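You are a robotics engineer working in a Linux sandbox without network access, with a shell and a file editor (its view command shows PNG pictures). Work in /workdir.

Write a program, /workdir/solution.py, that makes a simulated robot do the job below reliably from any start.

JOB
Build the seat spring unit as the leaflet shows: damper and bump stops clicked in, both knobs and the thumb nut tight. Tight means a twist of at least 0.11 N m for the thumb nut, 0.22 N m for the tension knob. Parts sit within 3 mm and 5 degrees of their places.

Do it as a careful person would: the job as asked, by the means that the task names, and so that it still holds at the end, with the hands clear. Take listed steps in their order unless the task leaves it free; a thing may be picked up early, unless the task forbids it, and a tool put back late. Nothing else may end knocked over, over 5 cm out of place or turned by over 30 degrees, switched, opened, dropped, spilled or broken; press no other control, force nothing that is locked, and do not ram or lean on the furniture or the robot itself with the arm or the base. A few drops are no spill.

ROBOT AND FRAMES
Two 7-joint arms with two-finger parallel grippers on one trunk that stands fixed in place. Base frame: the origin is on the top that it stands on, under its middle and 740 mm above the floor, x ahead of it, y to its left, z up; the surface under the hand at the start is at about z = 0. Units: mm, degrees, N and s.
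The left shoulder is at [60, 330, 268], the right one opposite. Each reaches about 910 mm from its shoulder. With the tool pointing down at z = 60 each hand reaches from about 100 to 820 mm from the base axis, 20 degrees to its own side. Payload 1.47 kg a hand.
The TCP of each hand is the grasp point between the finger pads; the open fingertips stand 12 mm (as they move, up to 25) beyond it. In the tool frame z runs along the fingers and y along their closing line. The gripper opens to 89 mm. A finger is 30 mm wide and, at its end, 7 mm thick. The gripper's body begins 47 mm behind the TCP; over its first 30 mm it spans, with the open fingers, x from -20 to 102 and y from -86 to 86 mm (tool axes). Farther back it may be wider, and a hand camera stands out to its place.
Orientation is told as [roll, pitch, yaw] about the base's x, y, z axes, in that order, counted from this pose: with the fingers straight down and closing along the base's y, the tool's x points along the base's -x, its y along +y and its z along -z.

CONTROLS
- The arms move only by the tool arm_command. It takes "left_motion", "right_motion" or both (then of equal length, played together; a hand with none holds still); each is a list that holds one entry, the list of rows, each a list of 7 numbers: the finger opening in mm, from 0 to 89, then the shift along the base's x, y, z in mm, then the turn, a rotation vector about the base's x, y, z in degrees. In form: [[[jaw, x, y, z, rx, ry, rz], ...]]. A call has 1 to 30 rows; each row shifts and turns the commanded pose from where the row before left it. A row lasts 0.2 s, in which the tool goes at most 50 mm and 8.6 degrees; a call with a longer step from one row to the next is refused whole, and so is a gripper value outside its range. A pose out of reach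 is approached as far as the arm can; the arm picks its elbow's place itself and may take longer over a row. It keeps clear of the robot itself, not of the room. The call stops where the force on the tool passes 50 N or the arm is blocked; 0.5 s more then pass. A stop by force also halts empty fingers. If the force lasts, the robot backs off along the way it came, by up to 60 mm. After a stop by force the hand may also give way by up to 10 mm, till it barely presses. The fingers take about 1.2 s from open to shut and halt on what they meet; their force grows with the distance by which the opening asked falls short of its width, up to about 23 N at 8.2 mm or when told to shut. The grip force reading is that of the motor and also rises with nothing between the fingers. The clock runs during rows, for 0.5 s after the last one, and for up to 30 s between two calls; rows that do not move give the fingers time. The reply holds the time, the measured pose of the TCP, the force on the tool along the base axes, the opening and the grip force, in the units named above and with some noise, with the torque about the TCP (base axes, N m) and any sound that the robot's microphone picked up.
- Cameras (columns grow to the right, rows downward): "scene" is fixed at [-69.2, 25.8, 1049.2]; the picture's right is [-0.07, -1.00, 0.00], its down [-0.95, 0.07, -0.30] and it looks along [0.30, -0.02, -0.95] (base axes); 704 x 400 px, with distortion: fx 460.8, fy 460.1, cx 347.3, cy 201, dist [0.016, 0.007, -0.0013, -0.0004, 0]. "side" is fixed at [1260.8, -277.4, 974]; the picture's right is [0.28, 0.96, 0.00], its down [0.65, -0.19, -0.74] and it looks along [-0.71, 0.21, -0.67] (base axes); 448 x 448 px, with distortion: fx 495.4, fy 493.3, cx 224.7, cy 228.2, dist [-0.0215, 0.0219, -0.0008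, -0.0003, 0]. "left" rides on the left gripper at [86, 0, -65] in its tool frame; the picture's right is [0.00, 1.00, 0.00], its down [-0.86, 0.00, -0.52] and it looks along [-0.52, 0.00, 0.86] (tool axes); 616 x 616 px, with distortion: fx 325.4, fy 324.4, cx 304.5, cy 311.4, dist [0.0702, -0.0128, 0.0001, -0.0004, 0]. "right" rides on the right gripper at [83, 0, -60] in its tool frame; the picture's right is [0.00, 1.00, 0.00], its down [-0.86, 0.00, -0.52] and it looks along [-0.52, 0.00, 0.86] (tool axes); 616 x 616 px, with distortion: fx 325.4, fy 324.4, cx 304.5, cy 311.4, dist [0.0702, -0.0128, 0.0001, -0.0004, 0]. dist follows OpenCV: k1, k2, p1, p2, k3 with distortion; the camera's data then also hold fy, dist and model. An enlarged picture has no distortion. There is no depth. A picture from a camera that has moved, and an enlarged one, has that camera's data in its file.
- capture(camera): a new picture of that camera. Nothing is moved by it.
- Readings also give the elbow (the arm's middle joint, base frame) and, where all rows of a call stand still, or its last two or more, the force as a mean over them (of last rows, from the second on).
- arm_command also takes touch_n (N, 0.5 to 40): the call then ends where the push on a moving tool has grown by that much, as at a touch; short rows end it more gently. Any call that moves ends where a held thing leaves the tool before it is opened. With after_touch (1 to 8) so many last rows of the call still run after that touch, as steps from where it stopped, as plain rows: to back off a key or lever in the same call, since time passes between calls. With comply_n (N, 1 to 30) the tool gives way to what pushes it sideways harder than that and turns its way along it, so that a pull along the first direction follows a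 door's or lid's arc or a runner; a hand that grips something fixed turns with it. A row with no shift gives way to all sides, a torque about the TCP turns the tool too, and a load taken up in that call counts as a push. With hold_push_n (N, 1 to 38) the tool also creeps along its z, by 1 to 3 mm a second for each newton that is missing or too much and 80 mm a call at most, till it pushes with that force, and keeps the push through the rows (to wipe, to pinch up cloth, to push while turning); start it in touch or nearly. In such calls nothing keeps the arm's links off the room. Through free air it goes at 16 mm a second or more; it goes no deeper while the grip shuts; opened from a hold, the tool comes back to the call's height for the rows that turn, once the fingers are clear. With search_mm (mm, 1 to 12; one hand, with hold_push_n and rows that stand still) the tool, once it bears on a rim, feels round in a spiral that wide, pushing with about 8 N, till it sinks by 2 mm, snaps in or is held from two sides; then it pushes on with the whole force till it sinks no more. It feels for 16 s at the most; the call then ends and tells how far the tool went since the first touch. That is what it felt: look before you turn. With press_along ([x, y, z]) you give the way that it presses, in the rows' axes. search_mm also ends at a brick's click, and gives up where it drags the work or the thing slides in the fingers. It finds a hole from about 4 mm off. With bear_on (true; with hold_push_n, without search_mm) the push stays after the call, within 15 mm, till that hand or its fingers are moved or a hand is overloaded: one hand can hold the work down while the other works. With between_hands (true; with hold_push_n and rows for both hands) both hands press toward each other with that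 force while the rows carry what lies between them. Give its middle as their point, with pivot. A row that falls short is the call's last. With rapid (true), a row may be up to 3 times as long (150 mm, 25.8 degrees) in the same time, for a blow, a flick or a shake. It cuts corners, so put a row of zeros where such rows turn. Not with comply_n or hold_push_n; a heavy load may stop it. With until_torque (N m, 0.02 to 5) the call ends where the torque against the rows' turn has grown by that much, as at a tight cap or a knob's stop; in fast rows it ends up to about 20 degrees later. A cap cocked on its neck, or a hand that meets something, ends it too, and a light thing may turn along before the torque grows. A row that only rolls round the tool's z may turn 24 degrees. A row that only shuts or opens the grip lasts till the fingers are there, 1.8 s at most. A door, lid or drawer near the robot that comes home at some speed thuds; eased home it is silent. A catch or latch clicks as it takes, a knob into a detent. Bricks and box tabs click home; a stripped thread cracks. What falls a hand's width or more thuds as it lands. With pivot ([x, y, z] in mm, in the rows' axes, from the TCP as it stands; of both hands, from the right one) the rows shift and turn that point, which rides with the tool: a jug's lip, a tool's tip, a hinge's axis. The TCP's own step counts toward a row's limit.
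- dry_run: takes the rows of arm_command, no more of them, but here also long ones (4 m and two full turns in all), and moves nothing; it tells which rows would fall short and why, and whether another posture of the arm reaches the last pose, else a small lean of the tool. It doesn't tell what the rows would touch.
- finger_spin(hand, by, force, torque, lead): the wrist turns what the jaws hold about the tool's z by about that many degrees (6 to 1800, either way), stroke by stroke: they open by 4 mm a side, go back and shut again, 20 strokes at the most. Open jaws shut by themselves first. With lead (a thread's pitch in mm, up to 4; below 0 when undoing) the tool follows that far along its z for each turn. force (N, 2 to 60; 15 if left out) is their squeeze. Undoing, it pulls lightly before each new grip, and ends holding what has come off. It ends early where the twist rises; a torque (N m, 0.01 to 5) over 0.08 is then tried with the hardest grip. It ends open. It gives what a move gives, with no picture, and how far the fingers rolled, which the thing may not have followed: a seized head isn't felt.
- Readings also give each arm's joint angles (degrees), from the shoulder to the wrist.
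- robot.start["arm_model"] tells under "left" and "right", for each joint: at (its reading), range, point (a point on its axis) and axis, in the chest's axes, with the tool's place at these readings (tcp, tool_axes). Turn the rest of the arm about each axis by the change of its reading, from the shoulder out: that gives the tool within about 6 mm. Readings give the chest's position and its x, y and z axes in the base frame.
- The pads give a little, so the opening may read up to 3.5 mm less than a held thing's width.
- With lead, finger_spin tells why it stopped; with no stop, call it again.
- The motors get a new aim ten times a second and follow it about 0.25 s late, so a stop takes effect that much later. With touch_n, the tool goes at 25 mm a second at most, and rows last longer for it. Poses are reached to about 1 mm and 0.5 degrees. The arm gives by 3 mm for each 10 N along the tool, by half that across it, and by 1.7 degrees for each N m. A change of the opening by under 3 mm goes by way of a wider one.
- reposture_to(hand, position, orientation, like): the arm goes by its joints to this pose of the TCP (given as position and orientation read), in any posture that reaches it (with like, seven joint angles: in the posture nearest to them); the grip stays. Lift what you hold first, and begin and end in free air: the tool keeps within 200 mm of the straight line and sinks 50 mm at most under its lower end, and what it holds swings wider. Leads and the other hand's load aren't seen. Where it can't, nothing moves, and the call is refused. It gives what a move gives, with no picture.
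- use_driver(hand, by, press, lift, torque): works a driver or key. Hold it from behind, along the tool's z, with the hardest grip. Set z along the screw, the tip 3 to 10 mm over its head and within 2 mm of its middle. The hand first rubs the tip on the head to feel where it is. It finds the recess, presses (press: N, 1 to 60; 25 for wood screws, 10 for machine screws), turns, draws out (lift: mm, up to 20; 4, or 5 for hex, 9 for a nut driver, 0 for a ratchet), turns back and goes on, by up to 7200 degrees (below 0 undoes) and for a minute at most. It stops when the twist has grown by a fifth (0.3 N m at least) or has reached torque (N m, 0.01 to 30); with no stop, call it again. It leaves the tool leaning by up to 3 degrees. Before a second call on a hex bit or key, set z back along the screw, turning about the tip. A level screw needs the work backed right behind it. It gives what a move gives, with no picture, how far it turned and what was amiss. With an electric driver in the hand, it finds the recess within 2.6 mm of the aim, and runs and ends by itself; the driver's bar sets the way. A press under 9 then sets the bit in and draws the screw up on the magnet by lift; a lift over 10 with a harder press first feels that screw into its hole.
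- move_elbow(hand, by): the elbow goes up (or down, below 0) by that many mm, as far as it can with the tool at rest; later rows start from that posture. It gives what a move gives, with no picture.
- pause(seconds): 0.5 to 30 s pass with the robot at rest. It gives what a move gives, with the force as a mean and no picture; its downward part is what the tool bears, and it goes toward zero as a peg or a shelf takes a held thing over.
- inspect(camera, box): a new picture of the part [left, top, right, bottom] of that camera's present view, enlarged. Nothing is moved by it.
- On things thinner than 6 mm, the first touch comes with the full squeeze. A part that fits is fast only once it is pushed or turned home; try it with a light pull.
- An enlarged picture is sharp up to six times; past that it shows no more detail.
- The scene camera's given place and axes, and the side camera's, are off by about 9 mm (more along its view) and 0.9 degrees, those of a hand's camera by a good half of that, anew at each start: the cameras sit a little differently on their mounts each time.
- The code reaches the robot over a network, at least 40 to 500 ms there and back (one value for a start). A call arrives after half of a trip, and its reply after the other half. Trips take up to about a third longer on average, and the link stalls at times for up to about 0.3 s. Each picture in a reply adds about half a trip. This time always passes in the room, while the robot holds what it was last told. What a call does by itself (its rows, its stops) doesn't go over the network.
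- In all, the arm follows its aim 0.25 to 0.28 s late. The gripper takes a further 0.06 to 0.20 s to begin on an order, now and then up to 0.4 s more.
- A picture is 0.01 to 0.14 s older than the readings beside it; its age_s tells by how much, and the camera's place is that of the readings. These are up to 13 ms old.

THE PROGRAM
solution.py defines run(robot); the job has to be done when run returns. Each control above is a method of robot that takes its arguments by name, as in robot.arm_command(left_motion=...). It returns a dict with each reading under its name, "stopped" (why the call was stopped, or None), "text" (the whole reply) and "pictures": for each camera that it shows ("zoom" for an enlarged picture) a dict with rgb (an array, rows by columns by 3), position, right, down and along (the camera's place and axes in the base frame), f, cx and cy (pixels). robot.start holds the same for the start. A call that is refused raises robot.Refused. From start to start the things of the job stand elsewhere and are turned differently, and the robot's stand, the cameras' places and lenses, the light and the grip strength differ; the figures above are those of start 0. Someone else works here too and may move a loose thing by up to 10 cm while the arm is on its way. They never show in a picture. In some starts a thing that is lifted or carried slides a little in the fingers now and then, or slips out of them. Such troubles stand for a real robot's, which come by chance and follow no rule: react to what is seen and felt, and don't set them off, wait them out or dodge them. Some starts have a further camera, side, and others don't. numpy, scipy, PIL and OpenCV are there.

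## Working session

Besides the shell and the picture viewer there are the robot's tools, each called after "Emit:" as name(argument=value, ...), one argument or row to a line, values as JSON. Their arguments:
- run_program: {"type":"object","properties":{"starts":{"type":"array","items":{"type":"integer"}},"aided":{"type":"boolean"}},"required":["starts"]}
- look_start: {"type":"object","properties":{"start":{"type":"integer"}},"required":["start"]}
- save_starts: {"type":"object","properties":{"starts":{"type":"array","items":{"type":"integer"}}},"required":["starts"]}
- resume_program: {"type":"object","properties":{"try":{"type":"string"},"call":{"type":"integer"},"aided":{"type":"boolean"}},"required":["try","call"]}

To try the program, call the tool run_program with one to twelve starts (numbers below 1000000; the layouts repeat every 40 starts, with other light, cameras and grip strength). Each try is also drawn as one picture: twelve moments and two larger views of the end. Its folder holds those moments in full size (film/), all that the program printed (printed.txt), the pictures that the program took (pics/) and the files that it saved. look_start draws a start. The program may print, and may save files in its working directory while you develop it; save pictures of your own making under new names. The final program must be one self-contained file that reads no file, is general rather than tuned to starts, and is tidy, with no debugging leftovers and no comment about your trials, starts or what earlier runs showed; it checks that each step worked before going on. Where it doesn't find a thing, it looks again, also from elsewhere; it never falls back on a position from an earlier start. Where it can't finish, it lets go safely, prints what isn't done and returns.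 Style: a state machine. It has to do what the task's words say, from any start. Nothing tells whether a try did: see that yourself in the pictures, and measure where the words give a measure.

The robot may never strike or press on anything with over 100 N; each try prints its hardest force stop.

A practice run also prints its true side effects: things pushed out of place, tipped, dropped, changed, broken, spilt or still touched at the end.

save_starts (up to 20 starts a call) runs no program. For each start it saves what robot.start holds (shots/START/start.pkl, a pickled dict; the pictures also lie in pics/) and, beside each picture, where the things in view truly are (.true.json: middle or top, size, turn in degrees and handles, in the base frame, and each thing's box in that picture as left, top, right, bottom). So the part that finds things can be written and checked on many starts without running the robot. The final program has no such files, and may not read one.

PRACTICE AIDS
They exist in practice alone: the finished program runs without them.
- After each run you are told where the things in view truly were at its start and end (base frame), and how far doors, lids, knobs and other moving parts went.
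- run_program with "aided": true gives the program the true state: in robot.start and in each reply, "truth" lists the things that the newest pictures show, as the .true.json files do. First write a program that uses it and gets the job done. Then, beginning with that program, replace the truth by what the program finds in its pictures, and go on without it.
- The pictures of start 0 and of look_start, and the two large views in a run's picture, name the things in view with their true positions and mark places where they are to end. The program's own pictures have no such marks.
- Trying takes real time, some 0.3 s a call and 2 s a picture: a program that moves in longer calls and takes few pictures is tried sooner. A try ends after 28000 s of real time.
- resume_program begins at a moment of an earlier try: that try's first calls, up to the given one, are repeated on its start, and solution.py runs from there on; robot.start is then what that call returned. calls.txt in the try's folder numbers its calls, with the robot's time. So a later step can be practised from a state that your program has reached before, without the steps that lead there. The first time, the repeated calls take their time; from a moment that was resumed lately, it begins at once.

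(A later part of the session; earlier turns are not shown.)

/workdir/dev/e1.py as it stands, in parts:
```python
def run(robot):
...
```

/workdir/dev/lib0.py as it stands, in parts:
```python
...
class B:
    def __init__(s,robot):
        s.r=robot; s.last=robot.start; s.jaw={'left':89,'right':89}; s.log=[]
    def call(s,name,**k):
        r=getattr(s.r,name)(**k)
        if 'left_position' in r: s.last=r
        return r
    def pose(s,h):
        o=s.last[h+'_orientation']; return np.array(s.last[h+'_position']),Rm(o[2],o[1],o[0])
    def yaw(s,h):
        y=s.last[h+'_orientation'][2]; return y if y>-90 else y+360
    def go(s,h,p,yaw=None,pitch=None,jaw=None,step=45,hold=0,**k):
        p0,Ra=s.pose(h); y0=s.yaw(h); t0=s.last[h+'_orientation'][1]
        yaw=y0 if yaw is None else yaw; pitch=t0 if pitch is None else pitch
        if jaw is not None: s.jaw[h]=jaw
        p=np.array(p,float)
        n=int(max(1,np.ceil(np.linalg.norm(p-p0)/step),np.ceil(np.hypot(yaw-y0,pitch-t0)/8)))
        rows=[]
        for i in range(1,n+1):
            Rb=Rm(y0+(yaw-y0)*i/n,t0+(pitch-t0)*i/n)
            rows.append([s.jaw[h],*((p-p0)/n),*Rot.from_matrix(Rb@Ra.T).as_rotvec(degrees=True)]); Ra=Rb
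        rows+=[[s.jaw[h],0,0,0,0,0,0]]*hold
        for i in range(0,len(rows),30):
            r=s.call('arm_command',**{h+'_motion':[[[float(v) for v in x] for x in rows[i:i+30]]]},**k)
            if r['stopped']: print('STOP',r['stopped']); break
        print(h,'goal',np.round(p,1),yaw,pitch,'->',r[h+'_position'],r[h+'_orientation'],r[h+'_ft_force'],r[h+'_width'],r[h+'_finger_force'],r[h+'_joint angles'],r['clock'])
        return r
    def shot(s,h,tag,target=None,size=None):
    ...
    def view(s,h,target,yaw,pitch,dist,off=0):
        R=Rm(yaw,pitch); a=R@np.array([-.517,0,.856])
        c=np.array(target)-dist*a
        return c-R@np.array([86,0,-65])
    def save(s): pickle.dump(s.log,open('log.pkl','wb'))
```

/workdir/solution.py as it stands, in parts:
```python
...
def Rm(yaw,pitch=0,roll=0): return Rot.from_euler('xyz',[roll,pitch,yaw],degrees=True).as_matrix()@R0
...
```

Emit:
run_program(
  starts=[0],
  aided=true,
)

```text
start 0: the program ran to its end; ended at 55 s after 68 calls; force stops 0; side effects: none; picture: runs/004_start0/film.png
truly, at the start (base frame, mm): spring unit base middle [302.0, 52.0, 64.0], turned 90.0 degrees; seat bracket middle [134.0, -19.0, 22.0], turned 83.0 degrees; rubber buffer middle [505.0, -249.0, 6.0], turned 134.0 degrees; spring cup middle [200.0, 239.0, 10.0], turned 157.0 degrees; coil spring middle [428.0, 201.0, 36.0], turned 98.0 degrees; guide bush middle [268.0, -121.0, 14.0], turned 3.0 degrees; spring cup middle [489.0, 364.0, 10.0], turned 79.0 degrees; coil spring middle [433.0, 13.0, 36.0], turned -11.0 degrees; guide bush middle [239.0, -263.0, 14.0], turned 116.0 degrees; damper middle [396.0, -355.0, 55.0], turned -90.0 degrees; thumb nut middle [584.0, -281.0, 9.0], turned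 -35.0 degrees; bump stop middle [330.0, -134.0, 24.0], turned 73.0 degrees; tension knob middle [418.0, -449.0, 12.0], turned -94.0 degrees; bump stop middle [524.0, -290.0, 12.0], turned 25.0 degrees; tension knob middle [269.0, -382.0, 12.0], turned -65.0 degrees; parts rack middle [370.0, -300.0, 9.0], turned -90.0 degrees
truly, at the end (base frame, mm): spring unit base middle [302.0, 52.0, 64.0], turned 90.0 degrees; seat bracket middle [134.0, -19.0, 22.0], turned 83.0 degrees; rubber buffer middle [505.0, -249.0, 6.0], turned 134.0 degrees; spring cup middle [200.0, 239.0, 10.0], turned 157.0 degrees; coil spring middle [428.0, 201.0, 36.0], turned 98.0 degrees; guide bush middle [268.0, -121.0, 14.0], turned 3.0 degrees; spring cup middle [489.0, 364.0, 10.0], turned 79.0 degrees; coil spring middle [433.0, 13.0, 36.0], turned -11.0 degrees; guide bush middle [239.0, -263.0, 14.0], turned 116.0 degrees; damper middle [396.0, -355.0, 55.0], turned -90.0 degrees; thumb nut middle [584.0, -281.0, 9.0], turned -35.0 degrees; bump stop middle [330.0, -134.0, 24.0], turned 73.0 degrees; tension knob middle [418.0, -449.0, 12.0], turned -94.0 degrees; bump stop middle [524.0, -290.0, 12.0], turned 25.0 degrees; tension knob middle [269.0, -382.0, 12.0], turned -65.0 degrees; bracket rest middle [174.0, 10.0, 6.0], turned -98.0 degrees
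.0 [175.6, -47.4, -85.8, 99.1, -45.9, 106.5, -175.7] 28.4
right goal [302.   46.9 245.3] 90.9 19.7 -> [298.6, 42.2, 245.2] [-0.1, 19.6, 90.9] [-0.2, -0.1, -0.2] 89.0 0.2 [175.4, -47.4, -85.8, 99.1, -46.0, 106.5, -175.8] 29.3
right goal [ 300. -250.  300.] 90 0 -> [300.3, -248.9, 299.7] [-0.1, -0.5, 89.8] [0.4, 0.7, 0.3] 89.0 0.1 [127.5, -97.0, -33.8, 133.8, -49.0, 132.3, -175.6] 31.8
left goal [330.9 329.9 230. ] 0.0 0.0 -> [330.6, 329.7, 230.0] [0.0, 0.1, 0.0] [0.4, 0.2, -0.7] 88.7 0.0 [29.3, -45.3, -23.9, 150.8, -17.6, 72.8, -162.8] 32.9
left goal [205.  238.1 230. ] -10 15 -> [205.1, 238.8, 229.1] [0.2, 14.9, -10.1] [-0.3, -0.2, -0.4] 88.7 0.1 [40.0, -51.5, -10.4, 154.7, -2.2, 90.2, -155.4] 34.4
left goal [205.  238.1 136.3] -10.1 14.9 -> [204.9, 238.2, 137.4] [-0.3, 14.7, -10.1] [-0.2, 0.2, 0.6] 88.7 0.0 [38.7, -47.2, -12.5, 167.9, -3.8, 72.4, -157.2] 36.0
left goal [204.9 238.2 230. ] -10.1 14.7 -> [203.8, 238.1, 229.8] [0.3, 14.8, -9.9] [0.1, 0.3, 0.8] 88.7 0.1 [40.1, -51.8, -10.2, 154.7, -2.1, 90.3, -155.0] 37.6
left goal [413.8 364.  230. ] 0 -35 -> [414.7, 364.0, 229.9] [0.0, -34.9, -0.3] [0.3, -0.3, -1.0] 88.7 0.1 [20.2, -52.1, -33.0, 166.6, -42.2, 30.0, -158.5] 40.5
left goal [413.8 364.   87. ] -0.3 -34.9 -> [414.5, 364.3, 86.5] [0.1, -34.8, -0.2] [-0.1, -0.4, -0.4] 88.7 0.0 [-33.7, -7.7, 14.9, 175.3, -31.0, -24.6, -166.1] 42.6
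left goal [414.5 364.3 230. ] -0.2 -34.8 -> [414.2, 364.3, 230.3] [-0.2, -34.9, 0.0] [0.2, -0.1, -0.5] 88.7 0.1 [24.3, -54.5, -36.9, 165.9, -47.9, 33.0, -154.3] 44.9
left goal [356.1 261.3 230. ] -40 -25 -> [355.3, 260.5, 229.6] [0.2, -25.0, -40.4] [-0.8, -0.4, -0.6] 88.7 0.1 [57.2, -74.7, -45.8, 162.1, -45.9, 62.6, -175.3] 46.7
left goal [356.1 261.3 147.2] -40.4 -25.0 -> [357.2, 261.5, 148.1] [0.1, -24.9, -40.3] [0.5, 0.4, -0.6] 88.7 0.2 [58.0, -75.7, -64.9, 169.1, -66.9, 55.9, -170.7] 48.1
left goal [357.2 261.5 239.5] -40.3 -24.9 -> [356.7, 260.2, 239.3] [-0.3, -25.3, -40.1] [0.5, 0.1, -0.4] 88.7 0.0 [62.8, -79.3, -46.9, 160.0, -49.4, 68.1, -171.3] 49.7
left goal [180.9  52.  239.5] 0 -10 -> [181.1, 54.3, 239.1] [0.0, -9.5, 0.0] [0.3, 0.2, -0.9] 88.7 0.0 [78.1, -37.4, -4.6, 148.6, -13.0, 66.6, -100.7] 52.5
left goal [180.9  52.  239.5] 0.0 -9.5 -> [181.0, 51.4, 240.0] [0.0, -9.5, 0.0] [-0.4, 0.2, -0.3] 88.7 0.0 [78.2, -36.7, -4.4, 148.1, -12.9, 66.5, -100.5] 54.5
70.40639758110046
dict_keys(['stopped', 'text', 'taken', 'truth']) dict_keys(['stopped', 'text', '2.83 times; it has an f, cx and cy of its own', 'truth'])
```

```bash
ls /workdir/runs/*/
```

```text
/workdir/runs/003_start0/:
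calls.txt
film
film.png
pics
printed.txt
solution.py

/workdir/runs/004_start0/:
calls.txt
film
film.png
log.pkl
pics
printed.txt
solution.py
```

```bash
cd /workdir; head -c 5000 runs/004_start0/printed.txt | cut -c1-700; cat > dev/mont.py <<'E'
import pickle,sys,cv2,numpy as np
def mont(ims,cols,size,labels=None):
    rows=(len(ims)+cols-1)//cols
    W=np.zeros((rows*size,cols*size,3),np.uint8)
    for i,im in enumerate(ims):
        k=size/max(im.shape[:2]); t=cv2.resize(im,None,fx=k,fy=k,interpolation=cv2.INTER_AREA if k<1 else cv2.INTER_CUBIC)[:size,:size]
        y,x=(i//cols)*size,(i%cols)*size
        W[y:y+t.shape[0],x:x+t.shape[1]]=t
        if labels: cv2.putText(W,str(labels[i]),(x+3,y+15),0,0.5,(255,0,255),1)
    return W
if __name__=='__main__':
    L=pickle.load(open(sys.argv[1],'rb')); cols,size=int(sys.argv[2]),int(sys.argv[3])
    idx=[int(a) for a in sys.argv[4:]] or range(len(L))
    cv2.imwrite('/workdir/pics/m.png',mont([L[i]['pic']['rgb'][...,::-1] for i in idx],cols,size,[f"{i} {L[i]['tag']}" for i in idx]))
E
python3 -c "
import pickle
L=pickle.load(open('runs/004_start0/log.pkl','rb'))
print([(i,l['tag']) for i,l in enumerate(L) if 'dist' not in l['pic']])
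import subprocess
subprocess.run(['python3','dev/mont.py','runs/004_start0/log.pkl','6','300']+[str(i) for i,l in enumerate(L) if 'dist' not in l['pic']])
"
```

```text
[{'name': 'spring unit base', 'centre': [302.0, 52.0, 64.0], 'size': [280.0, 100.0, 127.0], 'yaw': 90.0, 'tilt': 0, 'foot_top_z': [0.0, 127.0]}, {'name': 'seat bracket', 'centre': [134.0, -19.0, 22.0], 'size': [256.0, 48.0, 24.0], 'yaw': 83.0, 'tilt': 24, 'foot_top_z': [0.0, 45.0]}, {'name': 'rubber buffer', 'centre': [505.0, -249.0, 6.0], 'size': [28.0, 27.0, 12.0], 'yaw': 134.0, 'tilt': 0, 'foot_top_z': [0.0, 12.0]}]
left goal [330. 330. 300.] 0.0 0.0 -> [330.6, 330.4, 300.6] [0.0, 0.0, 0.0] [-0.4, 0.0, -0.3] 88.7 0.0 [30.0, -45.5, -20.8, 139.7, -14.7, 84.0, -163.3] 2.4
right goal [ 424.8 -183.7  230. ] 0.0 0.0 -> [424.8, -183.5, 230.1] [-0.1, 0.1, 0.0] [0.1, 0.3, 0.7] 89.0 0.2 [81.7, -25.4, -53.2, 130.7, -22.0, 66.9, -139.6] 3.2
right goal [ 396.  -475.7  230. ] 90 -30 -> [408.0, -348.0, 229.5] [0.3, -17.5, 50.5] [-0.4, 0.6, 0.4] 89.0 0.2 [99.2, -116.3, -45.2, 140.0, -74.2, 120.8, -175.5] 5.3
right goal [ 396.  -475.7  172.2] 50.5 -17.5 -> [408.0, -349.9, 229.8] [0.2, -16.9, 50.3] [-0.1, 0.0, -0.6] 89.0 0.0 [99.2, -115.7, -45.2, 139.8, -74.0, 121.0, -175.3] 6.1
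right goal [ 408.  -349.9  230. ] 50.3 -16.9 -> [408.0, -349.8, 229.8] [0.2, -16.9, 50.3] [0.4, -0.5, -0.4] 89.0 0.1 [99.2, -115.7, -45.2, 139.8, -74.0, 121.0, -175.3] 7.5
right goal [ 431.1 -523.   230. ] 100 -35 -> [408.0, -349.8, 229.8] [0.2, -16.9, 50.3] [0.7, 0.0, -0.3] 89.0 0.1 [99.2, -115.7, -45.2, 139.8, -74.0, 121.0, -175.3] 8.5
right goal [ 431.1 -523.    89. ] 50.3 -16.9 -> [407.8, -350.8, 228.8] [-0.1, -16.5, 50.4] [1.0, 0.7, -0.4] 89.0 0.1 [99.1, -115.5, -45.4, 139.9, -74.2, 121.1, -175.4] 9.3
right goal [ 407.8 -350.8  230. ] 50.4 -16.5 -> [407.7, -351.0, 229.8] [-0.1, -16.5, 50.4] [-0.2, 1.3, 0.7] 89.0 0.1 [99.1, -115.3, -45.2, 139.8, -74.0, 121.1, -175.4] 10.5
right goal [ 546.4 -346.1  230. ] 60 -35 -> [412.2, -349.6, 230.5] [0.2, -16.9, 50.3] [-0.3, -0.5, -0.3] 89.0 0.1 [99.5, -115.2, -45.5, 139.1, -74.3, 120.6, -175.6] 11.3
right goal [ 546.4 -346.1   86. ] 50.3 -16.9 -> [418.2, -348.0, 224.3] [0.3, -16.9, 49.8] [0.6, -1.1, 0.0] 89.0 0.1 [99.6, -115.6, -46.8, 139.1, -75.9, 120.1, -175.6] 12.1
right goal [ 418.2 -348.   230. ] 49.8 -16.9 -> [418.1, -347.0, 230.1] [0.2, -16.9, 49.8] [1.1, -0.4, 0.4] 89.0 0.0 [99.2, -113.7, -46.8, 138.5, -74.7, 118.9, -175.4] 13.7
right goal [ 515.6 -271.9  230. ] 115 20 -> [421.8, -342.0, 231.8] [-0.1, -14.7, 52.6] [-0.4, -0.5, 0.0] 89.0 0.0 [106.4, -115.6, -43.4, 136.2, -76.4, 125.3, -175.3] 14.5
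right goal [ 515.6 -271.9  117.7] 52.6 -14.7 -> [433.0, -332.1, 218.4] [0.0, -14.6, 52.1] [1.0, 0.0, -0.2] 89.0 0.0 [106.9, -116.3, -46.3, 136.4, -79.4, 123.9, -175.1] 15.3
right goal [ 433.  -332.1  230. ] 52.1 -14.6 -> [432.8, -331.4, 230.1] [0.0, -14.6, 52.1] [0.4, 0.5, 0.0] 89.0 0.0 [106.1, -112.8, -46.2, 135.2, -76.9, 121.9, -174.8] 16.9
right goal [ 268.  -223.6  230. ] 90 -35 -> [418.9, -322.0, 230.4] [0.0, -15.8, 55.1] [-0.2, 0.2, 1.0] 89.0 0.1 [107.1, -115.6, -44.5, 137.5, -75.8, 123.2, -175.3] 17.7
right goal [ 268.  -223.6  103.2] 55.1 -15.8 -> [268.6, -222.6, 104.1] [0.2, -15.9, 55.0] [-0.3, -0.9, 1.1] 89.0 0.0 [69.1, -101.8, -72.1, 177.5, -75.7, 86.9, -168.6] 19.7
right goal [ 268.6 -222.6  250.9] 55.0 -15.9 -> [268.9, -222.3, 251.9] [0.1, -16.0, 55.1] [-0.3, 0.6, 0.1] 89.0 0.0 [88.9, -93.5, -36.8, 158.2, -45.1, 95.6, -161.2] 21.9
right goal [156.8 -58.5 250.9] 120 10 -> [156.0, -58.0, 249.7] [-0.3, 10.2, 120.3] [-1.0, -0.3, 0.2] 89.0 0.1 [158.4, -68.4, -51.7, 135.6, -47.0, 108.3, -175.5] 24.4
right goal [156.8 -58.5 250.9] 120.3 10.2 -> [156.9, -58.7, 251.1] [0.1, 9.9, 120.3] [0.0, 0.1, 0.8] 89.0 0.1 [158.1, -68.7, -51.6, 135.4, -46.7, 108.3, -175.8] 25.7
right goal [156.9 -58.7 245.3] 120.3 9.9 -> [156.6, -58.3, 245.4] [0.1, 9.9, 120.3] [-0.4, -0.5, -0.4] 89.0 0.0 [157.9, -68.9, -52.2, 136.2, -47.2, 107.7, -175.7] 26.9
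right goal [302.   46.9 245.3] 90 20 -> [297.6, 42.3, 245.3] [-0.1, 19.7, 90.9] [-0.7, 0.1, 0.5] 89.0 0.0 [175.6, -47.4, -85.8, 99.1, -45.9, 106.5, -175.7] 28.4
right goal [302.   46.9 245.3] 90.9 19.7 -> [298.6, 42.2, 245.2] [-0.1, 19.6, 90.9] [-0.2, -0.1, -0.2] 89.0 0.2 [175.4, -47.4, -85.8, 99.1, -46.0, 106.5, -175.8] 29.3
right goal [ 300. -250.  300.] 90 0 -> [300.3, -248.9, 299.7] [-0.1, -0.5, 89.8] [0.4, 0.7, 0.3] 89.0 0.1 [127.5, -97.0, -33.8, 133.8, -49.0, 132.3, -175.6] 31.8
left goal [330.9 329.9 230. ] 0.0 0.0 -> [330.6, 329.7, 230.0] [0.0, 0.1, 0.0] [0.4, 0.2, -0.7] 88.7 0.0 [29.3, -45.3, -23.9, 150.8, -17.6, 72.8, -162.8] 32.9
left goal [205.  238.1 230. ] -10 15 -> [205.1, 238.8, 229.1] [0.2, 14.9, -10.1] [-0.3, -0.2, -0.4] 88.7 0.1 [40.0, -51.5, -10.4, 154.7, -2.2, 90.2, -155.4] 34.4
left goal [205.  238.1 136.3] -10.1 14.9 -> [204.9, 238.2, 137.4] [-0.3, 14.7, -10.1] [-0.2, 0.2, 0.6] 88.7 0.0 [38.7, -47.2, -12.5, 167.9, -3.8, 72.4, -157.2] 36.0
left goal [204.9 238.2 230. ] -10.1 14.7 -> [203.8, 238.1, 229.8] [0.3, 14.8, -9.9] [0.1, 0.3, 0.8] 88.7 0.1 [40.1, -51.8, -10.2, 154.7, -2.1, 90.3, -155.0] 37.6
left goal [413.8 364.  230. ] 0 -35 -> [414.7, 364.0, 2
[(1, 'damper'), (2, 'knob'), (4, 'knob'), (6, 'nut'), (7, 'buffer'), (8, 'stoplying'), (10, 'stoplying'), (11, 'buffer'), (12, 'nut'), (14, 'bush'), (15, 'stop'), (16, 'bush'), (18, 'bracket'), (20, 'base'), (21, 'socket'), (23, 'cup'), (25, 'cup'), (27, 'spring'), (29, 'base'), (30, 'socket'), (31, 'post'), (32, 'posttop')]
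```

View /workdir/pics/m.png

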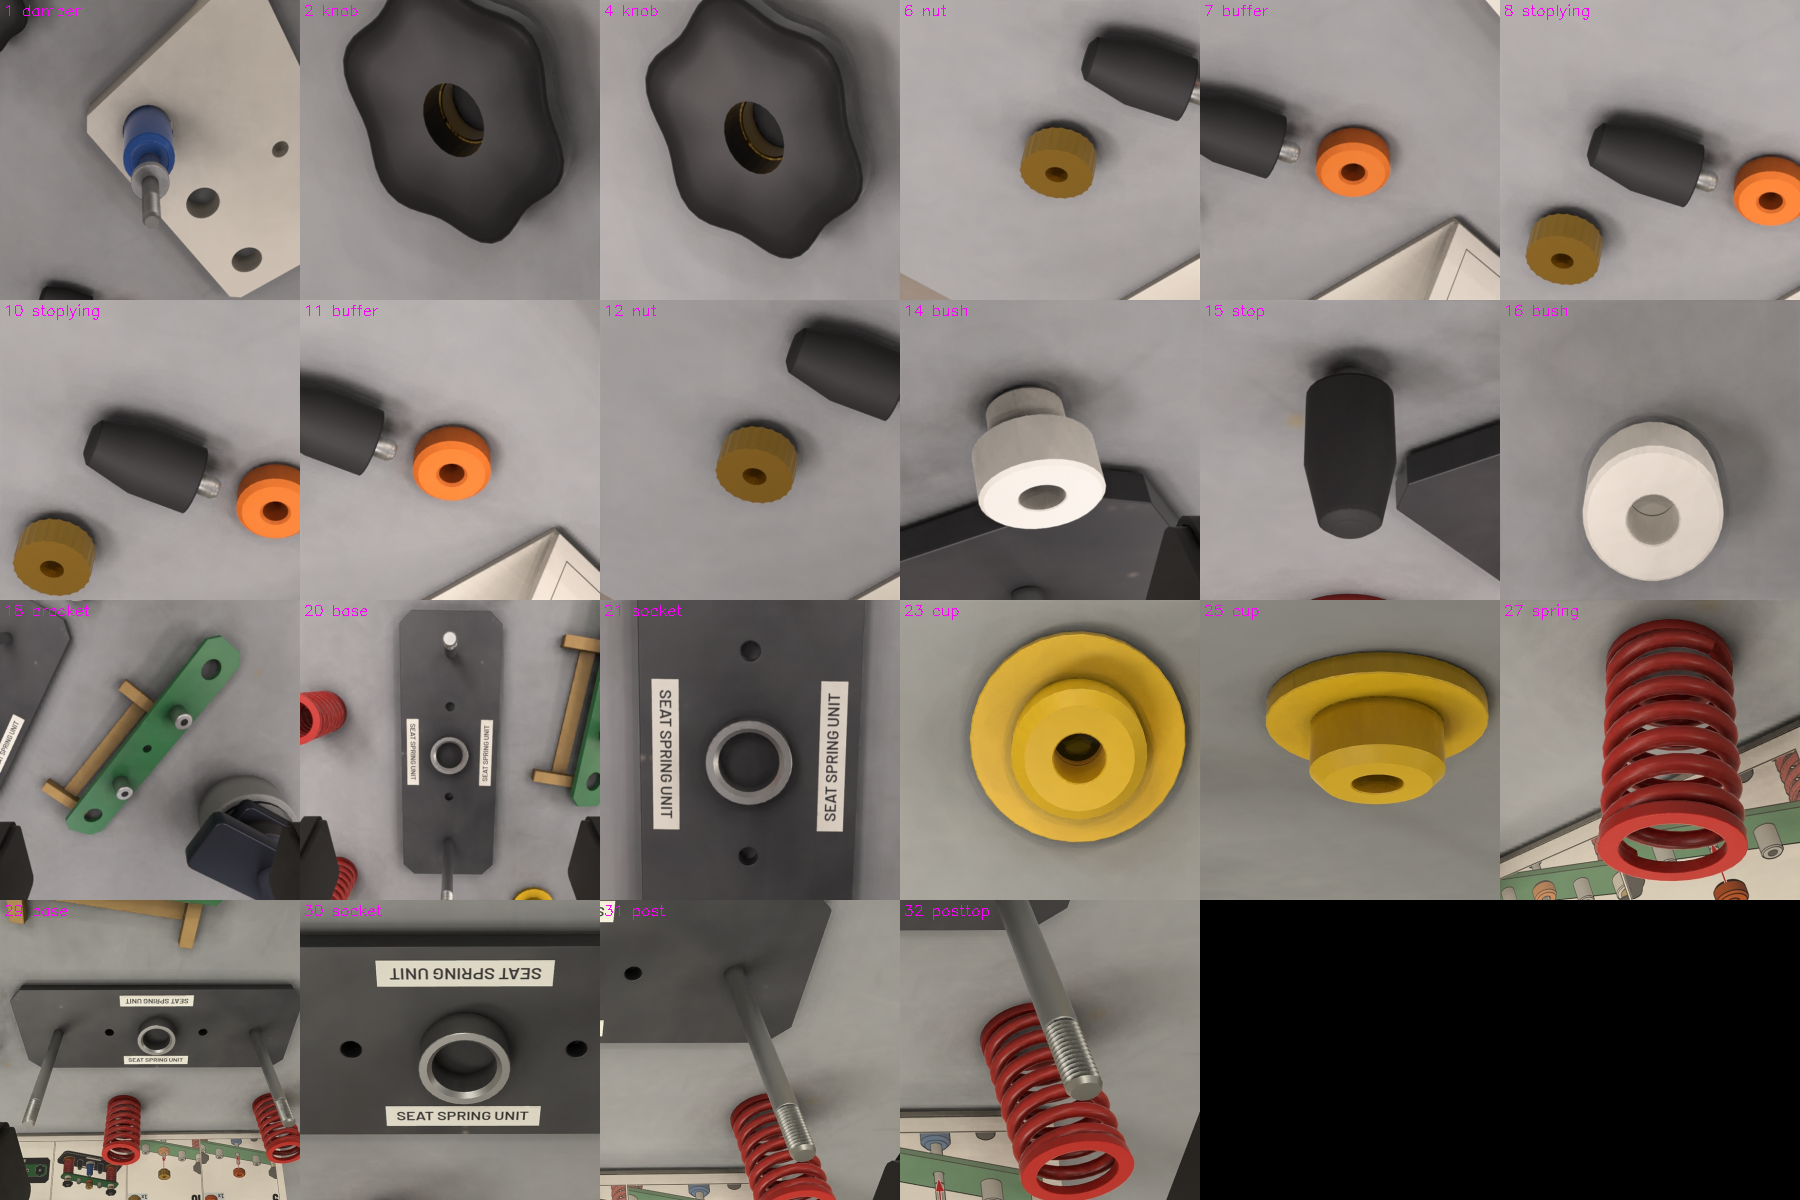

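```bash
cd /workdir
cat > dev/kin.py <<'E'
import numpy as np
def rodrigues(axis, angle):
    x,y,z=axis
    K=np.array([[0,-z,y],[z,0,-x],[-y,x,0.]])
    a=np.asarray(angle)[...,None,None]
    return np.eye(3)+np.sin(a)*K+(1-np.cos(a))*(K@K)
class Kin:
    def __init__(s,m,chest):
        s.at=np.radians(m['at']); s.rng=np.radians(m['range']); s.pt=np.array(m['point'])+chest
        s.ax=np.array(m['axis']); s.ax/=np.linalg.norm(s.ax,axis=1)[:,None]
        s.tcp=np.array(m['tcp'])+chest; s.R=np.array(m['tool_axes']).T
    def fk(s,q):
        q=np.atleast_2d(q); n=len(q); R=np.tile(np.eye(3),(n,1,1)); t=np.zeros((n,3)); P=[];A=[]
        for j in range(7):
            P.append(R@s.pt[j]+t); A.append(R@s.ax[j])
            R=R@rodrigues(s.ax[j],q[:,j]-s.at[j]); t=P[-1]-R@s.pt[j]
        return R@s.tcp+t,R@s.R,np.stack(P,1),np.stack(A,1)
E
python3 - <<'E'
import sys,pickle; sys.path.insert(0,'dev')
from kin import *; from lib0 import Rm
from scipy.spatial.transform import Rotation as Rot
np.set_printoptions(precision=2,suppress=True,linewidth=200)
st=pickle.load(open('shots/0/start.pkl','rb')); L=pickle.load(open('runs/004_start0/log.pkl','rb'))
K={h:Kin(st['arm_model'][h],np.array([0,0,268.])) for h in('left','right')}
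for h in K:
    p,R,P,A=K[h].fk(np.zeros(7)); print(h,p,R[0].T.ravel()); print(np.c_[P[0],A[0]])
for l in L:
    if 'dist' in l['pic']:
        h=l['hand']; r=l['last']; p,R,_,_=K[h].fk(np.radians(r[h+'_joint angles'])); o=r[h+'_orientation']; Rr=Rm(o[2],o[1],o[0]); c=l['pic']
        print(h,p[0]-r[h+'_position'],Rot.from_matrix(R[0]@Rr.T).as_rotvec(degrees=True),Rr.T@(c['position']-r[h+'_position']),Rr.T@c['along']*100)
for s in range(0,40,5):
    st=pickle.load(open(f'shots/{s}/start.pkl','rb'))
    for h in K:
        o=st[h+'_orientation']; Rr=Rm(o[2],o[1],o[0]); c=st['pictures'][h]
        print(s,h,Rr.T@(c['position']-st[h+'_position']),Rr.T@c['along']*100,c['f'],c['cx'],c['cy'],c['dist']*100)
E
```

```text
left [[ -41.02  330.05 1150.36]] [-1.  0. -0. -0. -1. -0. -0. -0.  1.]
[[  60.    330.    268.      0.      0.     -1.  ]
 [  60.    330.    268.      0.      1.      0.  ]
 [  60.01  329.94  561.08    0.     -0.     -1.  ]
 [ 112.47  330.01  561.05    0.      1.      0.  ]
 [  35.01  330.    903.56   -0.     -0.     -1.  ]
 [  35.01  330.    903.56    0.      1.      0.  ]
 [ -41.02  330.05 1000.56    0.      0.     -1.  ]]
right [[ -41.06 -330.11 1150.42]] [-1. -0. -0.  0. -1.  0. -0.  0.  1.]
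[[  60.   -330.    268.      0.      0.      1.  ]
 [  60.   -330.    268.      0.      1.      0.  ]
 [  60.02 -329.99  561.07   -0.      0.      1.  ]
 [ 112.48 -330.01  561.06   -0.      1.      0.  ]
 [  34.99 -330.07  903.63   -0.     -0.      1.  ]
 [  34.99 -330.07  903.63   -0.      1.      0.  ]
 [ -41.02 -330.08 1000.62   -0.      0.      1.  ]]
right [-0.3   0.23  0.01] [-0.03 -0.01  0.01] [ 83.8   -0.53 -60.06] [-51.58   0.03  85.68]
right [-0.02  0.44 -0.12] [-0.   -0.01 -0.01] [ 83.84  -0.98 -59.87] [-51.59  -0.01  85.67]
right [-0.19  0.19 -0.06] [-0.03 -0.03  0.03] [ 83.56  -0.73 -60.19] [-51.66  -0.1   85.63]
right [-0.1   0.   -0.22] [ 0.    0.02 -0.02] [ 83.65  -0.73 -59.71] [-51.68  -0.    85.61]
right [ 0.2  -0.07  0.03] [-0.   -0.11 -0.04] [ 83.65  -0.59 -59.91] [-51.72   0.03  85.58]
right [-0.3   0.07 -0.1 ] [0.03 0.09 0.  ] [ 84.01   0.31 -59.64] [-51.7    0.02  85.6 ]
right [ 0.14 -0.24  0.07] [-0.02  0.01 -0.03] [ 84.5   -0.17 -59.61] [-51.64   0.05  85.64]
left [ 0.04 -0.11  0.09] [0.04 0.02 0.04] [ 86.31  -0.97 -65.64] [-51.65  -0.02  85.63]
left [-0.09  0.22 -0.05] [-0.05 -0.04 -0.  ] [ 86.01  -0.96 -65.14] [-51.75  -0.07  85.57]
left [ 0.23  0.37 -0.04] [ 0.02 -0.01  0.03] [ 85.2   -0.23 -64.91] [-51.77  -0.    85.56]
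left [-0.45 -0.35 -0.17] [ 0.01 -0.03 -0.06] [ 86.12  -1.   -65.21] [-51.7   -0.03  85.6 ]
0 left [ 86.1  -0.8 -65.4] [-51.68  -0.06  85.61] 325.4 304.5 311.4 [ 7.02 -1.28  0.01 -0.04  0.  ]
0 right [ 82.8  -0.4 -59.9] [-51.71  -0.05  85.59] 325.4 304.5 311.4 [ 7.02 -1.28  0.01 -0.04  0.  ]
5 left [ 86.7   0.9 -65.2] [-51.63   0.19  85.64] 325.4 304.5 311.4 [ 7.02 -1.28  0.01 -0.04  0.  ]
5 right [ 86.3   0.5 -64.9] [-51.62   0.15  85.64] 325.4 304.5 311.4 [ 7.02 -1.28  0.01 -0.04  0.  ]
10 left [ 87.   -0.4 -65.2] [-51.82  -0.13  85.52] 325.4 304.5 311.4 [ 7.02 -1.28  0.01 -0.04  0.  ]
10 right [ 87.4  -0.4 -65.3] [-51.79  -0.1   85.54] 325.4 304.5 311.4 [ 7.02 -1.28  0.01 -0.04  0.  ]
15 left [ 85.9  -0.7 -65.5] [-51.57  -0.12  85.67] 325.4 304.5 311.4 [ 7.02 -1.28  0.01 -0.04  0.  ]
15 right [ 85.3  -1.  -65.2] [-51.59  -0.14  85.66] 325.4 304.5 311.4 [ 7.02 -1.28  0.01 -0.04  0.  ]
20 left [ 86.9   0.7 -65.3] [-51.73  -0.06  85.58] 325.4 304.5 311.4 [ 7.02 -1.28  0.01 -0.04  0.  ]
20 right [ 87.3   0.6 -65.1] [-51.75  -0.07  85.56] 325.4 304.5 311.4 [ 7.02 -1.28  0.01 -0.04  0.  ]
25 left [ 86.    0.6 -65.7] [-51.65  -0.07  85.63] 325.4 304.5 311.4 [ 7.02 -1.28  0.01 -0.04  0.  ]
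25 right [ 85.9   0.9 -65.3] [-51.64  -0.06  85.64] 325.4 304.5 311.4 [ 7.02 -1.28  0.01 -0.04  0.  ]
30 left [ 86.1  -0.6 -65.2] [-51.7   -0.13  85.6 ] 325.4 304.5 311.4 [ 7.02 -1.28  0.01 -0.04  0.  ]
30 right [ 85.9  -0.8 -64.9] [-51.71  -0.14  85.59] 325.4 304.5 311.4 [ 7.02 -1.28  0.01 -0.04  0.  ]
35 left [ 85.7  -0.1 -65.3] [-51.73   0.09  85.58] 325.4 304.5 311.4 [ 7.02 -1.28  0.01 -0.04  0.  ]
35 right [ 85.6  -0.4 -64.8] [-51.75   0.04  85.56] 325.4 304.5 311.4 [ 7.02 -1.28  0.01 -0.04  0.  ]
```

```bash
cd /workdir; cat >> dev/kin.py <<'E'
    def ik(s,p,R,q0,iters=40):
        from scipy.spatial.transform import Rotation as Rot
        q=np.array(np.atleast_2d(q0),float); p=np.atleast_2d(p)
        for _ in range(iters):
            t,Rq,P,A=s.fk(q)
            e=np.c_[(p-t)/300,Rot.from_matrix(R@Rq.transpose(0,2,1)).as_rotvec(),-0.02*q[:,2]]
            J=np.zeros((len(q),7,7)); J[:,:3]=np.cross(A,t[:,None]-P).transpose(0,2,1)/300; J[:,3:6]=A.transpose(0,2,1); J[:,6,2]=0.02
            d=np.linalg.solve(J.transpose(0,2,1)@J+1e-4*np.eye(7),(J.transpose(0,2,1)@e[...,None]))[...,0]
            q=np.clip(q+d*np.minimum(1,0.4/np.abs(d).max(1,keepdims=True)),s.rng[:,0],s.rng[:,1])
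        return q,np.linalg.norm(e[:,:6],axis=1)*300
E
sed -i "s/y=s.last\[h+'_orientation'\]\[2\]; return y if y>-90 else y+360/y=s.last[h+'_orientation'][2]; return y+360*round((s.yw[h]-y)\/360)/; s/s.log=\[\]/s.log=[]; s.yw={'left':0,'right':0}; s.K={h:Kin(robot.start['arm_model'][h],np.array([0,0,268.])) for h in('left','right')}/; s/        p=np.array(p,float)/        p=np.array(p,float); s.yw[h]=yaw/" dev/lib0.py
cat >> dev/lib0.py <<'E'
    def rep(s,h,p,yaw,pitch=0):
        sg=1 if h=='left' else -1; az=np.degrees(np.arctan2(p[1]-330*sg,p[0]-60))
        q0=np.radians([-sg*az,0,0,120,0,60,sg*(yaw-az)-180]); q,e=s.K[h].ik(p,Rm(yaw,pitch),q0); s.yw[h]=yaw
        try: r=s.call('reposture_to',hand=h,position=[float(v) for v in p],orientation=[0,pitch,(yaw+180)%360-180],like=[float(v) for v in np.degrees(q[0])])
        except s.r.Refused as x: print('refused',x,np.degrees(q[0]).round(),e); return
        print(h,'REP',np.round(p),yaw,pitch,np.degrees(q[0]).round(),e.round(1),'->',r[h+'_position'],r[h+'_orientation'],r[h+'_joint angles'],r['clock'],r['stopped'])
E
cat > dev/e2.py <<'E'
def run(robot):
    b=B(robot); t=time.time()
    b.rep('right',[330,-330,300],-90); b.rep('left',[330,330,300],90)
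    def look(h,name,tg,yaw,pitch,dist,size,full=True):
        p=b.view(h,tg,yaw,pitch,dist)
        b.go(h,[*b.pose(h)[0][:2],max(230,p[2])]); b.go(h,[p[0],p[1],max(230,p[2])],yaw,pitch); b.go(h,p,hold=2)
        if full: r=b.shot(h,name)
        r=b.shot(h,name,tg,size)
    for h,sg,yaws in (('left',1,[0,60,120,180,240]),('right',-1,[0,-60,-120,-180,-240])):
        for i,y in enumerate(yaws):
            look(h,'base',[302,52,20],y,[0,20,0,15,0][i],[300,330,280,330,300][i],130,False)
            b.shot(h,'base')
        b.go(h,[330,330*sg,300],90*sg,0)
    h='right'
    look(h,'damper',[396,-355,60],-10,-30,240,135,False)
    look(h,'damper',[396,-355,60],-200,-30,240,135,False)
    look(h,'knob',[418,-449,12],-240,-40,200,60,False)
    look(h,'nut',[584,-281,9],-270,-40,200,45,False)
    b.shot(h,'buffer',[505,-249,6],45)
    look(h,'bush',[239,-263,14],-180,-20,230,50,False)
    look(h,'stop',[330,-134,24],-250,-35,230,60,False)
    b.go(h,[300,-250,300])
    b.go(h,[330,-130,300],-180,0)
    h='left'
    b.go(h,[330,330,350]); b.go(h,[330,260,400],270,-50)
    for yaw in (-180,-90):
        b.go('right',[330,-130,300],yaw,0)
        for j in (89,45,0):
            b.go('right',[330,-130,300],jaw=j,hold=7)
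            if j==89: b.shot(h,'grip'); b.shot(h,'grip',[330,-130,400],330)
            b.shot(h,f'grip{j}',[330,-130,340],200); b.shot('right',f'own{j}')
    b.save(); print(time.time()-t)
E
cat dev/kin.py dev/lib0.py dev/e2.py > solution.py
```

```text
(no output)
```

Emit:
run_program(
  starts=[0],
)

```text
start 0: the program ran to its end; ended at 129 s after 107 calls; force stops 0; side effects: none; picture: runs/005_start0/film.png
truly, at the start (base frame, mm): spring unit base middle [302.0, 52.0, 64.0], turned 90.0 degrees; seat bracket middle [134.0, -19.0, 22.0], turned 83.0 degrees; rubber buffer middle [505.0, -249.0, 6.0], turned 134.0 degrees; spring cup middle [200.0, 239.0, 10.0], turned 157.0 degrees; coil spring middle [428.0, 201.0, 36.0], turned 98.0 degrees; guide bush middle [268.0, -121.0, 14.0], turned 3.0 degrees; spring cup middle [489.0, 364.0, 10.0], turned 79.0 degrees; coil spring middle [433.0, 13.0, 36.0], turned -11.0 degrees; guide bush middle [239.0, -263.0, 14.0], turned 116.0 degrees; damper middle [396.0, -355.0, 55.0], turned -90.0 degrees; thumb nut middle [584.0, -281.0, 9.0], turned -35.0 degrees; bump stop middle [330.0, -134.0, 24.0], turned 73.0 degrees; tension knob middle [418.0, -449.0, 12.0], turned -94.0 degrees; bump stop middle [524.0, -290.0, 12.0], turned 25.0 degrees; tension knob middle [269.0, -382.0, 12.0], turned -65.0 degrees; parts rack middle [370.0, -300.0, 9.0], turned -90.0 degrees
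truly, at the end (base frame, mm): spring unit base middle [302.0, 52.0, 64.0], turned 90.0 degrees; seat bracket middle [134.0, -19.0, 22.0], turned 83.0 degrees; rubber buffer middle [505.0, -249.0, 6.0], turned 134.0 degrees; spring cup middle [200.0, 239.0, 10.0], turned 157.0 degrees; coil spring middle [428.0, 201.0, 36.0], turned 98.0 degrees; guide bush middle [268.0, -121.0, 14.0], turned 3.0 degrees; spring cup middle [489.0, 364.0, 10.0], turned 79.0 degrees; coil spring middle [433.0, 13.0, 36.0], turned -11.0 degrees; guide bush middle [239.0, -263.0, 14.0], turned 116.0 degrees; damper middle [396.0, -355.0, 55.0], turned -90.0 degrees; thumb nut middle [584.0, -281.0, 9.0], turned -35.0 degrees; bump stop middle [330.0, -134.0, 24.0], turned 73.0 degrees; tension knob middle [418.0, -449.0, 12.0], turned -94.0 degrees; bump stop middle [524.0, -290.0, 12.0], turned 25.0 degrees; tension knob middle [269.0, -382.0, 12.0], turned -65.0 degrees; parts rack middle [370.0, -300.0, 9.0], turned -90.0 degrees
315.3 -263.5  230. ] -179.7 -20.2 -> [314.4, -263.2, 230.1] [-0.2, -19.9, -179.7] [-0.3, 1.4, 0.4] 89.0 0.0 [127.9, 41.9, -128.9, 136.2, 26.3, 94.6, -18.2] 93.3
right goal [ 365.1 -230.4  230. ] -250 -35 -> [365.4, -230.7, 229.1] [0.3, -35.2, 109.5] [-0.6, -0.1, 0.2] 89.0 0.1 [108.0, 38.8, -124.8, 136.5, 52.3, 101.0, 33.6] 95.9
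right goal [ 365.1 -230.4  113.2] -250.5 -35.2 -> [365.4, -229.8, 113.6] [0.0, -35.3, 110.0] [-0.6, -0.3, 0.7] 89.0 0.2 [98.7, 30.3, -104.4, 145.4, 58.8, 81.0, 26.1] 97.6
right goal [ 300. -250.  300.] -250.0 -35.3 -> [299.6, -250.2, 300.6] [-0.3, -35.1, 110.0] [0.3, 0.6, 0.3] 89.0 0.1 [114.7, 48.2, -144.0, 136.8, 44.2, 116.2, 32.3] 99.4
right goal [ 330. -130.  300.] -180 0 -> [329.8, -129.7, 299.9] [0.4, -0.2, 179.9] [-0.5, -0.5, -0.1] 89.0 0.1 [138.2, 57.2, -129.9, 127.6, 40.0, 95.7, -4.1] 102.0
left goal [330. 330. 350.] 90.1 0.0 -> [329.8, 328.8, 350.9] [-0.2, 0.0, 90.0] [0.0, -0.4, 0.4] 88.7 0.1 [16.0, -41.4, -10.0, 131.2, -6.6, 89.6, -81.5] 103.1
left goal [330. 260. 400.] 270 -50 -> [330.1, 260.6, 398.7] [0.1, -50.0, -90.0] [0.0, 0.1, -0.2] 88.7 0.0 [-26.6, -35.0, -0.1, 131.0, 45.3, 105.9, 67.5] 108.5
right goal [ 330. -130.  300.] -180 0 -> [329.9, -130.1, 299.8] [-0.2, -0.2, -179.8] [-0.3, 0.2, 1.1] 89.0 0.1 [138.4, 57.1, -130.3, 127.9, 40.3, 95.6, -4.6] 109.4
right goal [ 330. -130.  300.] -179.8 -0.2 -> [329.9, -130.2, 299.8] [-0.2, -0.2, -179.8] [0.9, -0.5, -0.7] 89.0 0.0 [138.4, 57.1, -130.3, 127.9, 40.3, 95.6, -4.6] 111.6
right goal [ 330. -130.  300.] -179.8 -0.2 -> [330.0, -130.1, 299.4] [0.2, 0.1, -179.8] [0.2, 0.0, -0.5] 44.8 0.1 [138.4, 57.4, -130.1, 128.0, 40.1, 95.4, -4.5] 114.5
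right goal [ 330. -130.  300.] -179.8 0.1 -> [329.8, -129.8, 300.7] [0.2, 0.1, -179.8] [-0.2, -0.2, 0.2] 0.0 18.6 [138.4, 57.4, -130.2, 127.7, 40.1, 95.6, -4.4] 117.1
right goal [ 330. -130.  300.] -90 0 -> [330.2, -129.3, 299.3] [-0.3, 0.0, -90.2] [0.3, -0.5, 1.1] 0.0 18.3 [154.2, 44.1, -135.3, 129.4, 29.4, 86.0, -82.7] 120.5
right goal [ 330. -130.  300.] -90.2 0.0 -> [330.0, -130.7, 299.8] [0.2, -0.1, -90.2] [-0.2, 0.6, 0.7] 88.3 0.1 [154.3, 44.6, -135.6, 129.8, 29.4, 85.9, -82.9] 122.7
right goal [ 330. -130.  300.] -90.2 -0.1 -> [329.8, -129.7, 299.8] [0.2, 0.0, -90.2] [-0.1, -1.0, 0.1] 44.7 0.1 [154.3, 44.6, -135.5, 129.7, 29.5, 85.8, -82.8] 125.7
right goal [ 330. -130.  300.] -90.2 0.0 -> [330.1, -130.0, 300.5] [-0.4, 0.0, -90.2] [-1.2, 0.1, -0.2] 0.1 18.2 [154.0, 44.1, -135.4, 129.2, 29.3, 86.3, -82.7] 128.2
140.98143315315247
```

```bash
cd /workdir; grep -E "REP|refus|STOP" runs/005_start0/printed.txt; grep goal runs/005_start0/printed.txt | awk 'NR%3==0' | sed -E 's/goal.*->//; s/\[[^]]*\] [0-9.]+ [0-9.]+ \[/[/' | head -24; python3 -c "
import pickle
L=pickle.load(open('runs/005_start0/log.pkl','rb'))
print([(i,l['tag']) for i,l in enumerate(L)][19:])
import subprocess
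subprocess.run(['python3','dev/mont.py','runs/005_start0/log.pkl','6','300']+[str(i) for i in range(20,len(L))])
"
```

```text
right REP [ 330 -330  300] -90 0 [  0. -42.   0. 140.  -0.  81. -90.] [0.] -> [329.7, -330.0, 300.2] [-0.1, 0.0, -90.2] [-1.1, -41.8, 0.8, 140.3, 0.5, 81.5, -90.4] 2.5 None
left REP [330 330 300] 90 0 [  0. -42.  -0. 140.   0.  81. -90.] [0.] -> [329.5, 330.0, 300.2] [-0.2, -0.2, 90.2] [-1.0, -42.1, 0.8, 140.6, 0.3, 81.3, -90.3] 4.5 None
left  [233.3, 52.0, 211.8] [0.2, -0.3, 0.0] [38.7, -28.5, 17.7, 145.3, 9.0, 62.3, -129.8] 10.0
left  [300.0, 46.7, 253.8] [0.2, 20.2, 60.1] [27.3, -23.3, 9.8, 137.3, 26.4, 65.9, -94.5] 14.7
left  [330.1, 0.8, 193.6] [0.0, 0.1, 120.1] [15.1, -7.4, 34.5, 129.6, 5.1, 56.5, -13.3] 19.3
left  [327.0, 51.8, 252.5] [-0.4, 14.8, -179.9] [3.7, -33.8, 42.3, 139.3, 14.0, 56.7, 36.3] 24.1
left  [336.0, 112.3, 211.8] [0.1, 0.2, -120.0] [-12.5, -32.0, 45.3, 140.3, 24.2, 65.4, 77.5] 28.8
right  [233.2, 52.4, 228.7] [0.0, 0.2, 0.3] [37.9, -10.4, 26.2, 126.8, 5.4, 62.7, -119.1] 37.6
right  [300.2, 55.5, 254.4] [-0.1, 19.9, -60.2] [29.7, -9.6, 19.1, 125.3, 25.7, 59.7, -83.4] 42.2
right  [331.9, 102.3, 229.9] [0.4, 0.0, -120.3] [31.4, 8.6, 28.2, 107.4, -4.9, 65.1, 1.7] 46.8
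right  [326.9, 52.3, 253.1] [-0.3, 15.1, 179.8] [28.7, -8.5, 30.3, 123.6, -10.2, 56.1, 64.4] 51.6
right  [335.6, -7.4, 230.2] [-0.2, -0.2, 120.1] [21.8, -9.8, 26.2, 126.1, 5.0, 62.6, 105.3] 56.2
right  [331.3, -331.3, 229.5] [-0.1, -0.1, -90.2] [33.7, -46.7, -27.6, 150.5, -20.6, 73.8, -69.8] 63.2
right  [295.1, -336.6, 229.1] [0.0, -29.9, -10.1] [59.1, -104.5, -28.4, 172.9, -56.7, 96.5, -120.9] 68.4
right  [491.7, -390.3, 229.4] [0.1, -29.6, 160.1] [35.8, 30.1, -59.5, 91.3, 22.6, 103.4, -7.9] 76.5
right  [460.0, -519.7, 229.7] [0.3, -40.0, 120.0] [8.0, 40.5, -62.4, 82.7, 38.7, 118.4, 4.5] 81.8
right  [582.8, -363.3, 230.1] [0.1, -40.0, 89.9] [30.4, 35.6, -66.6, 94.8, 62.6, 101.0, 45.4] 87.3
right  [314.4, -263.2, 230.1] [-0.2, -19.9, -179.7] [127.9, 41.9, -128.9, 136.2, 26.3, 94.6, -18.2] 93.3
right  [299.6, -250.2, 300.6] [-0.3, -35.1, 110.0] [114.7, 48.2, -144.0, 136.8, 44.2, 116.2, 32.3] 99.4
left  [330.1, 260.6, 398.7] [0.1, -50.0, -90.0] [-26.6, -35.0, -0.1, 131.0, 45.3, 105.9, 67.5] 108.5
right  [330.0, -130.1, 299.4] [0.2, 0.1, -179.8] [138.4, 57.4, -130.1, 128.0, 40.1, 95.4, -4.5] 114.5
right  [330.0, -130.7, 299.8] [0.2, -0.1, -90.2] [154.3, 44.6, -135.6, 129.8, 29.4, 85.9, -82.9] 122.7
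[(19, 'base'), (20, 'damper'), (21, 'damper'), (22, 'knob'), (23, 'nut'), (24, 'buffer'), (25, 'bush'), (26, 'stop'), (27, 'grip'), (28, 'grip'), (29, 'grip89'), (30, 'own89'), (31, 'grip45'), (32, 'own45'), (33, 'grip0'), (34, 'own0'), (35, 'grip'), (36, 'grip'), (37, 'grip89'), (38, 'own89'), (39, 'grip45'), (40, 'own45'), (41, 'grip0'), (42, 'own0')]
```

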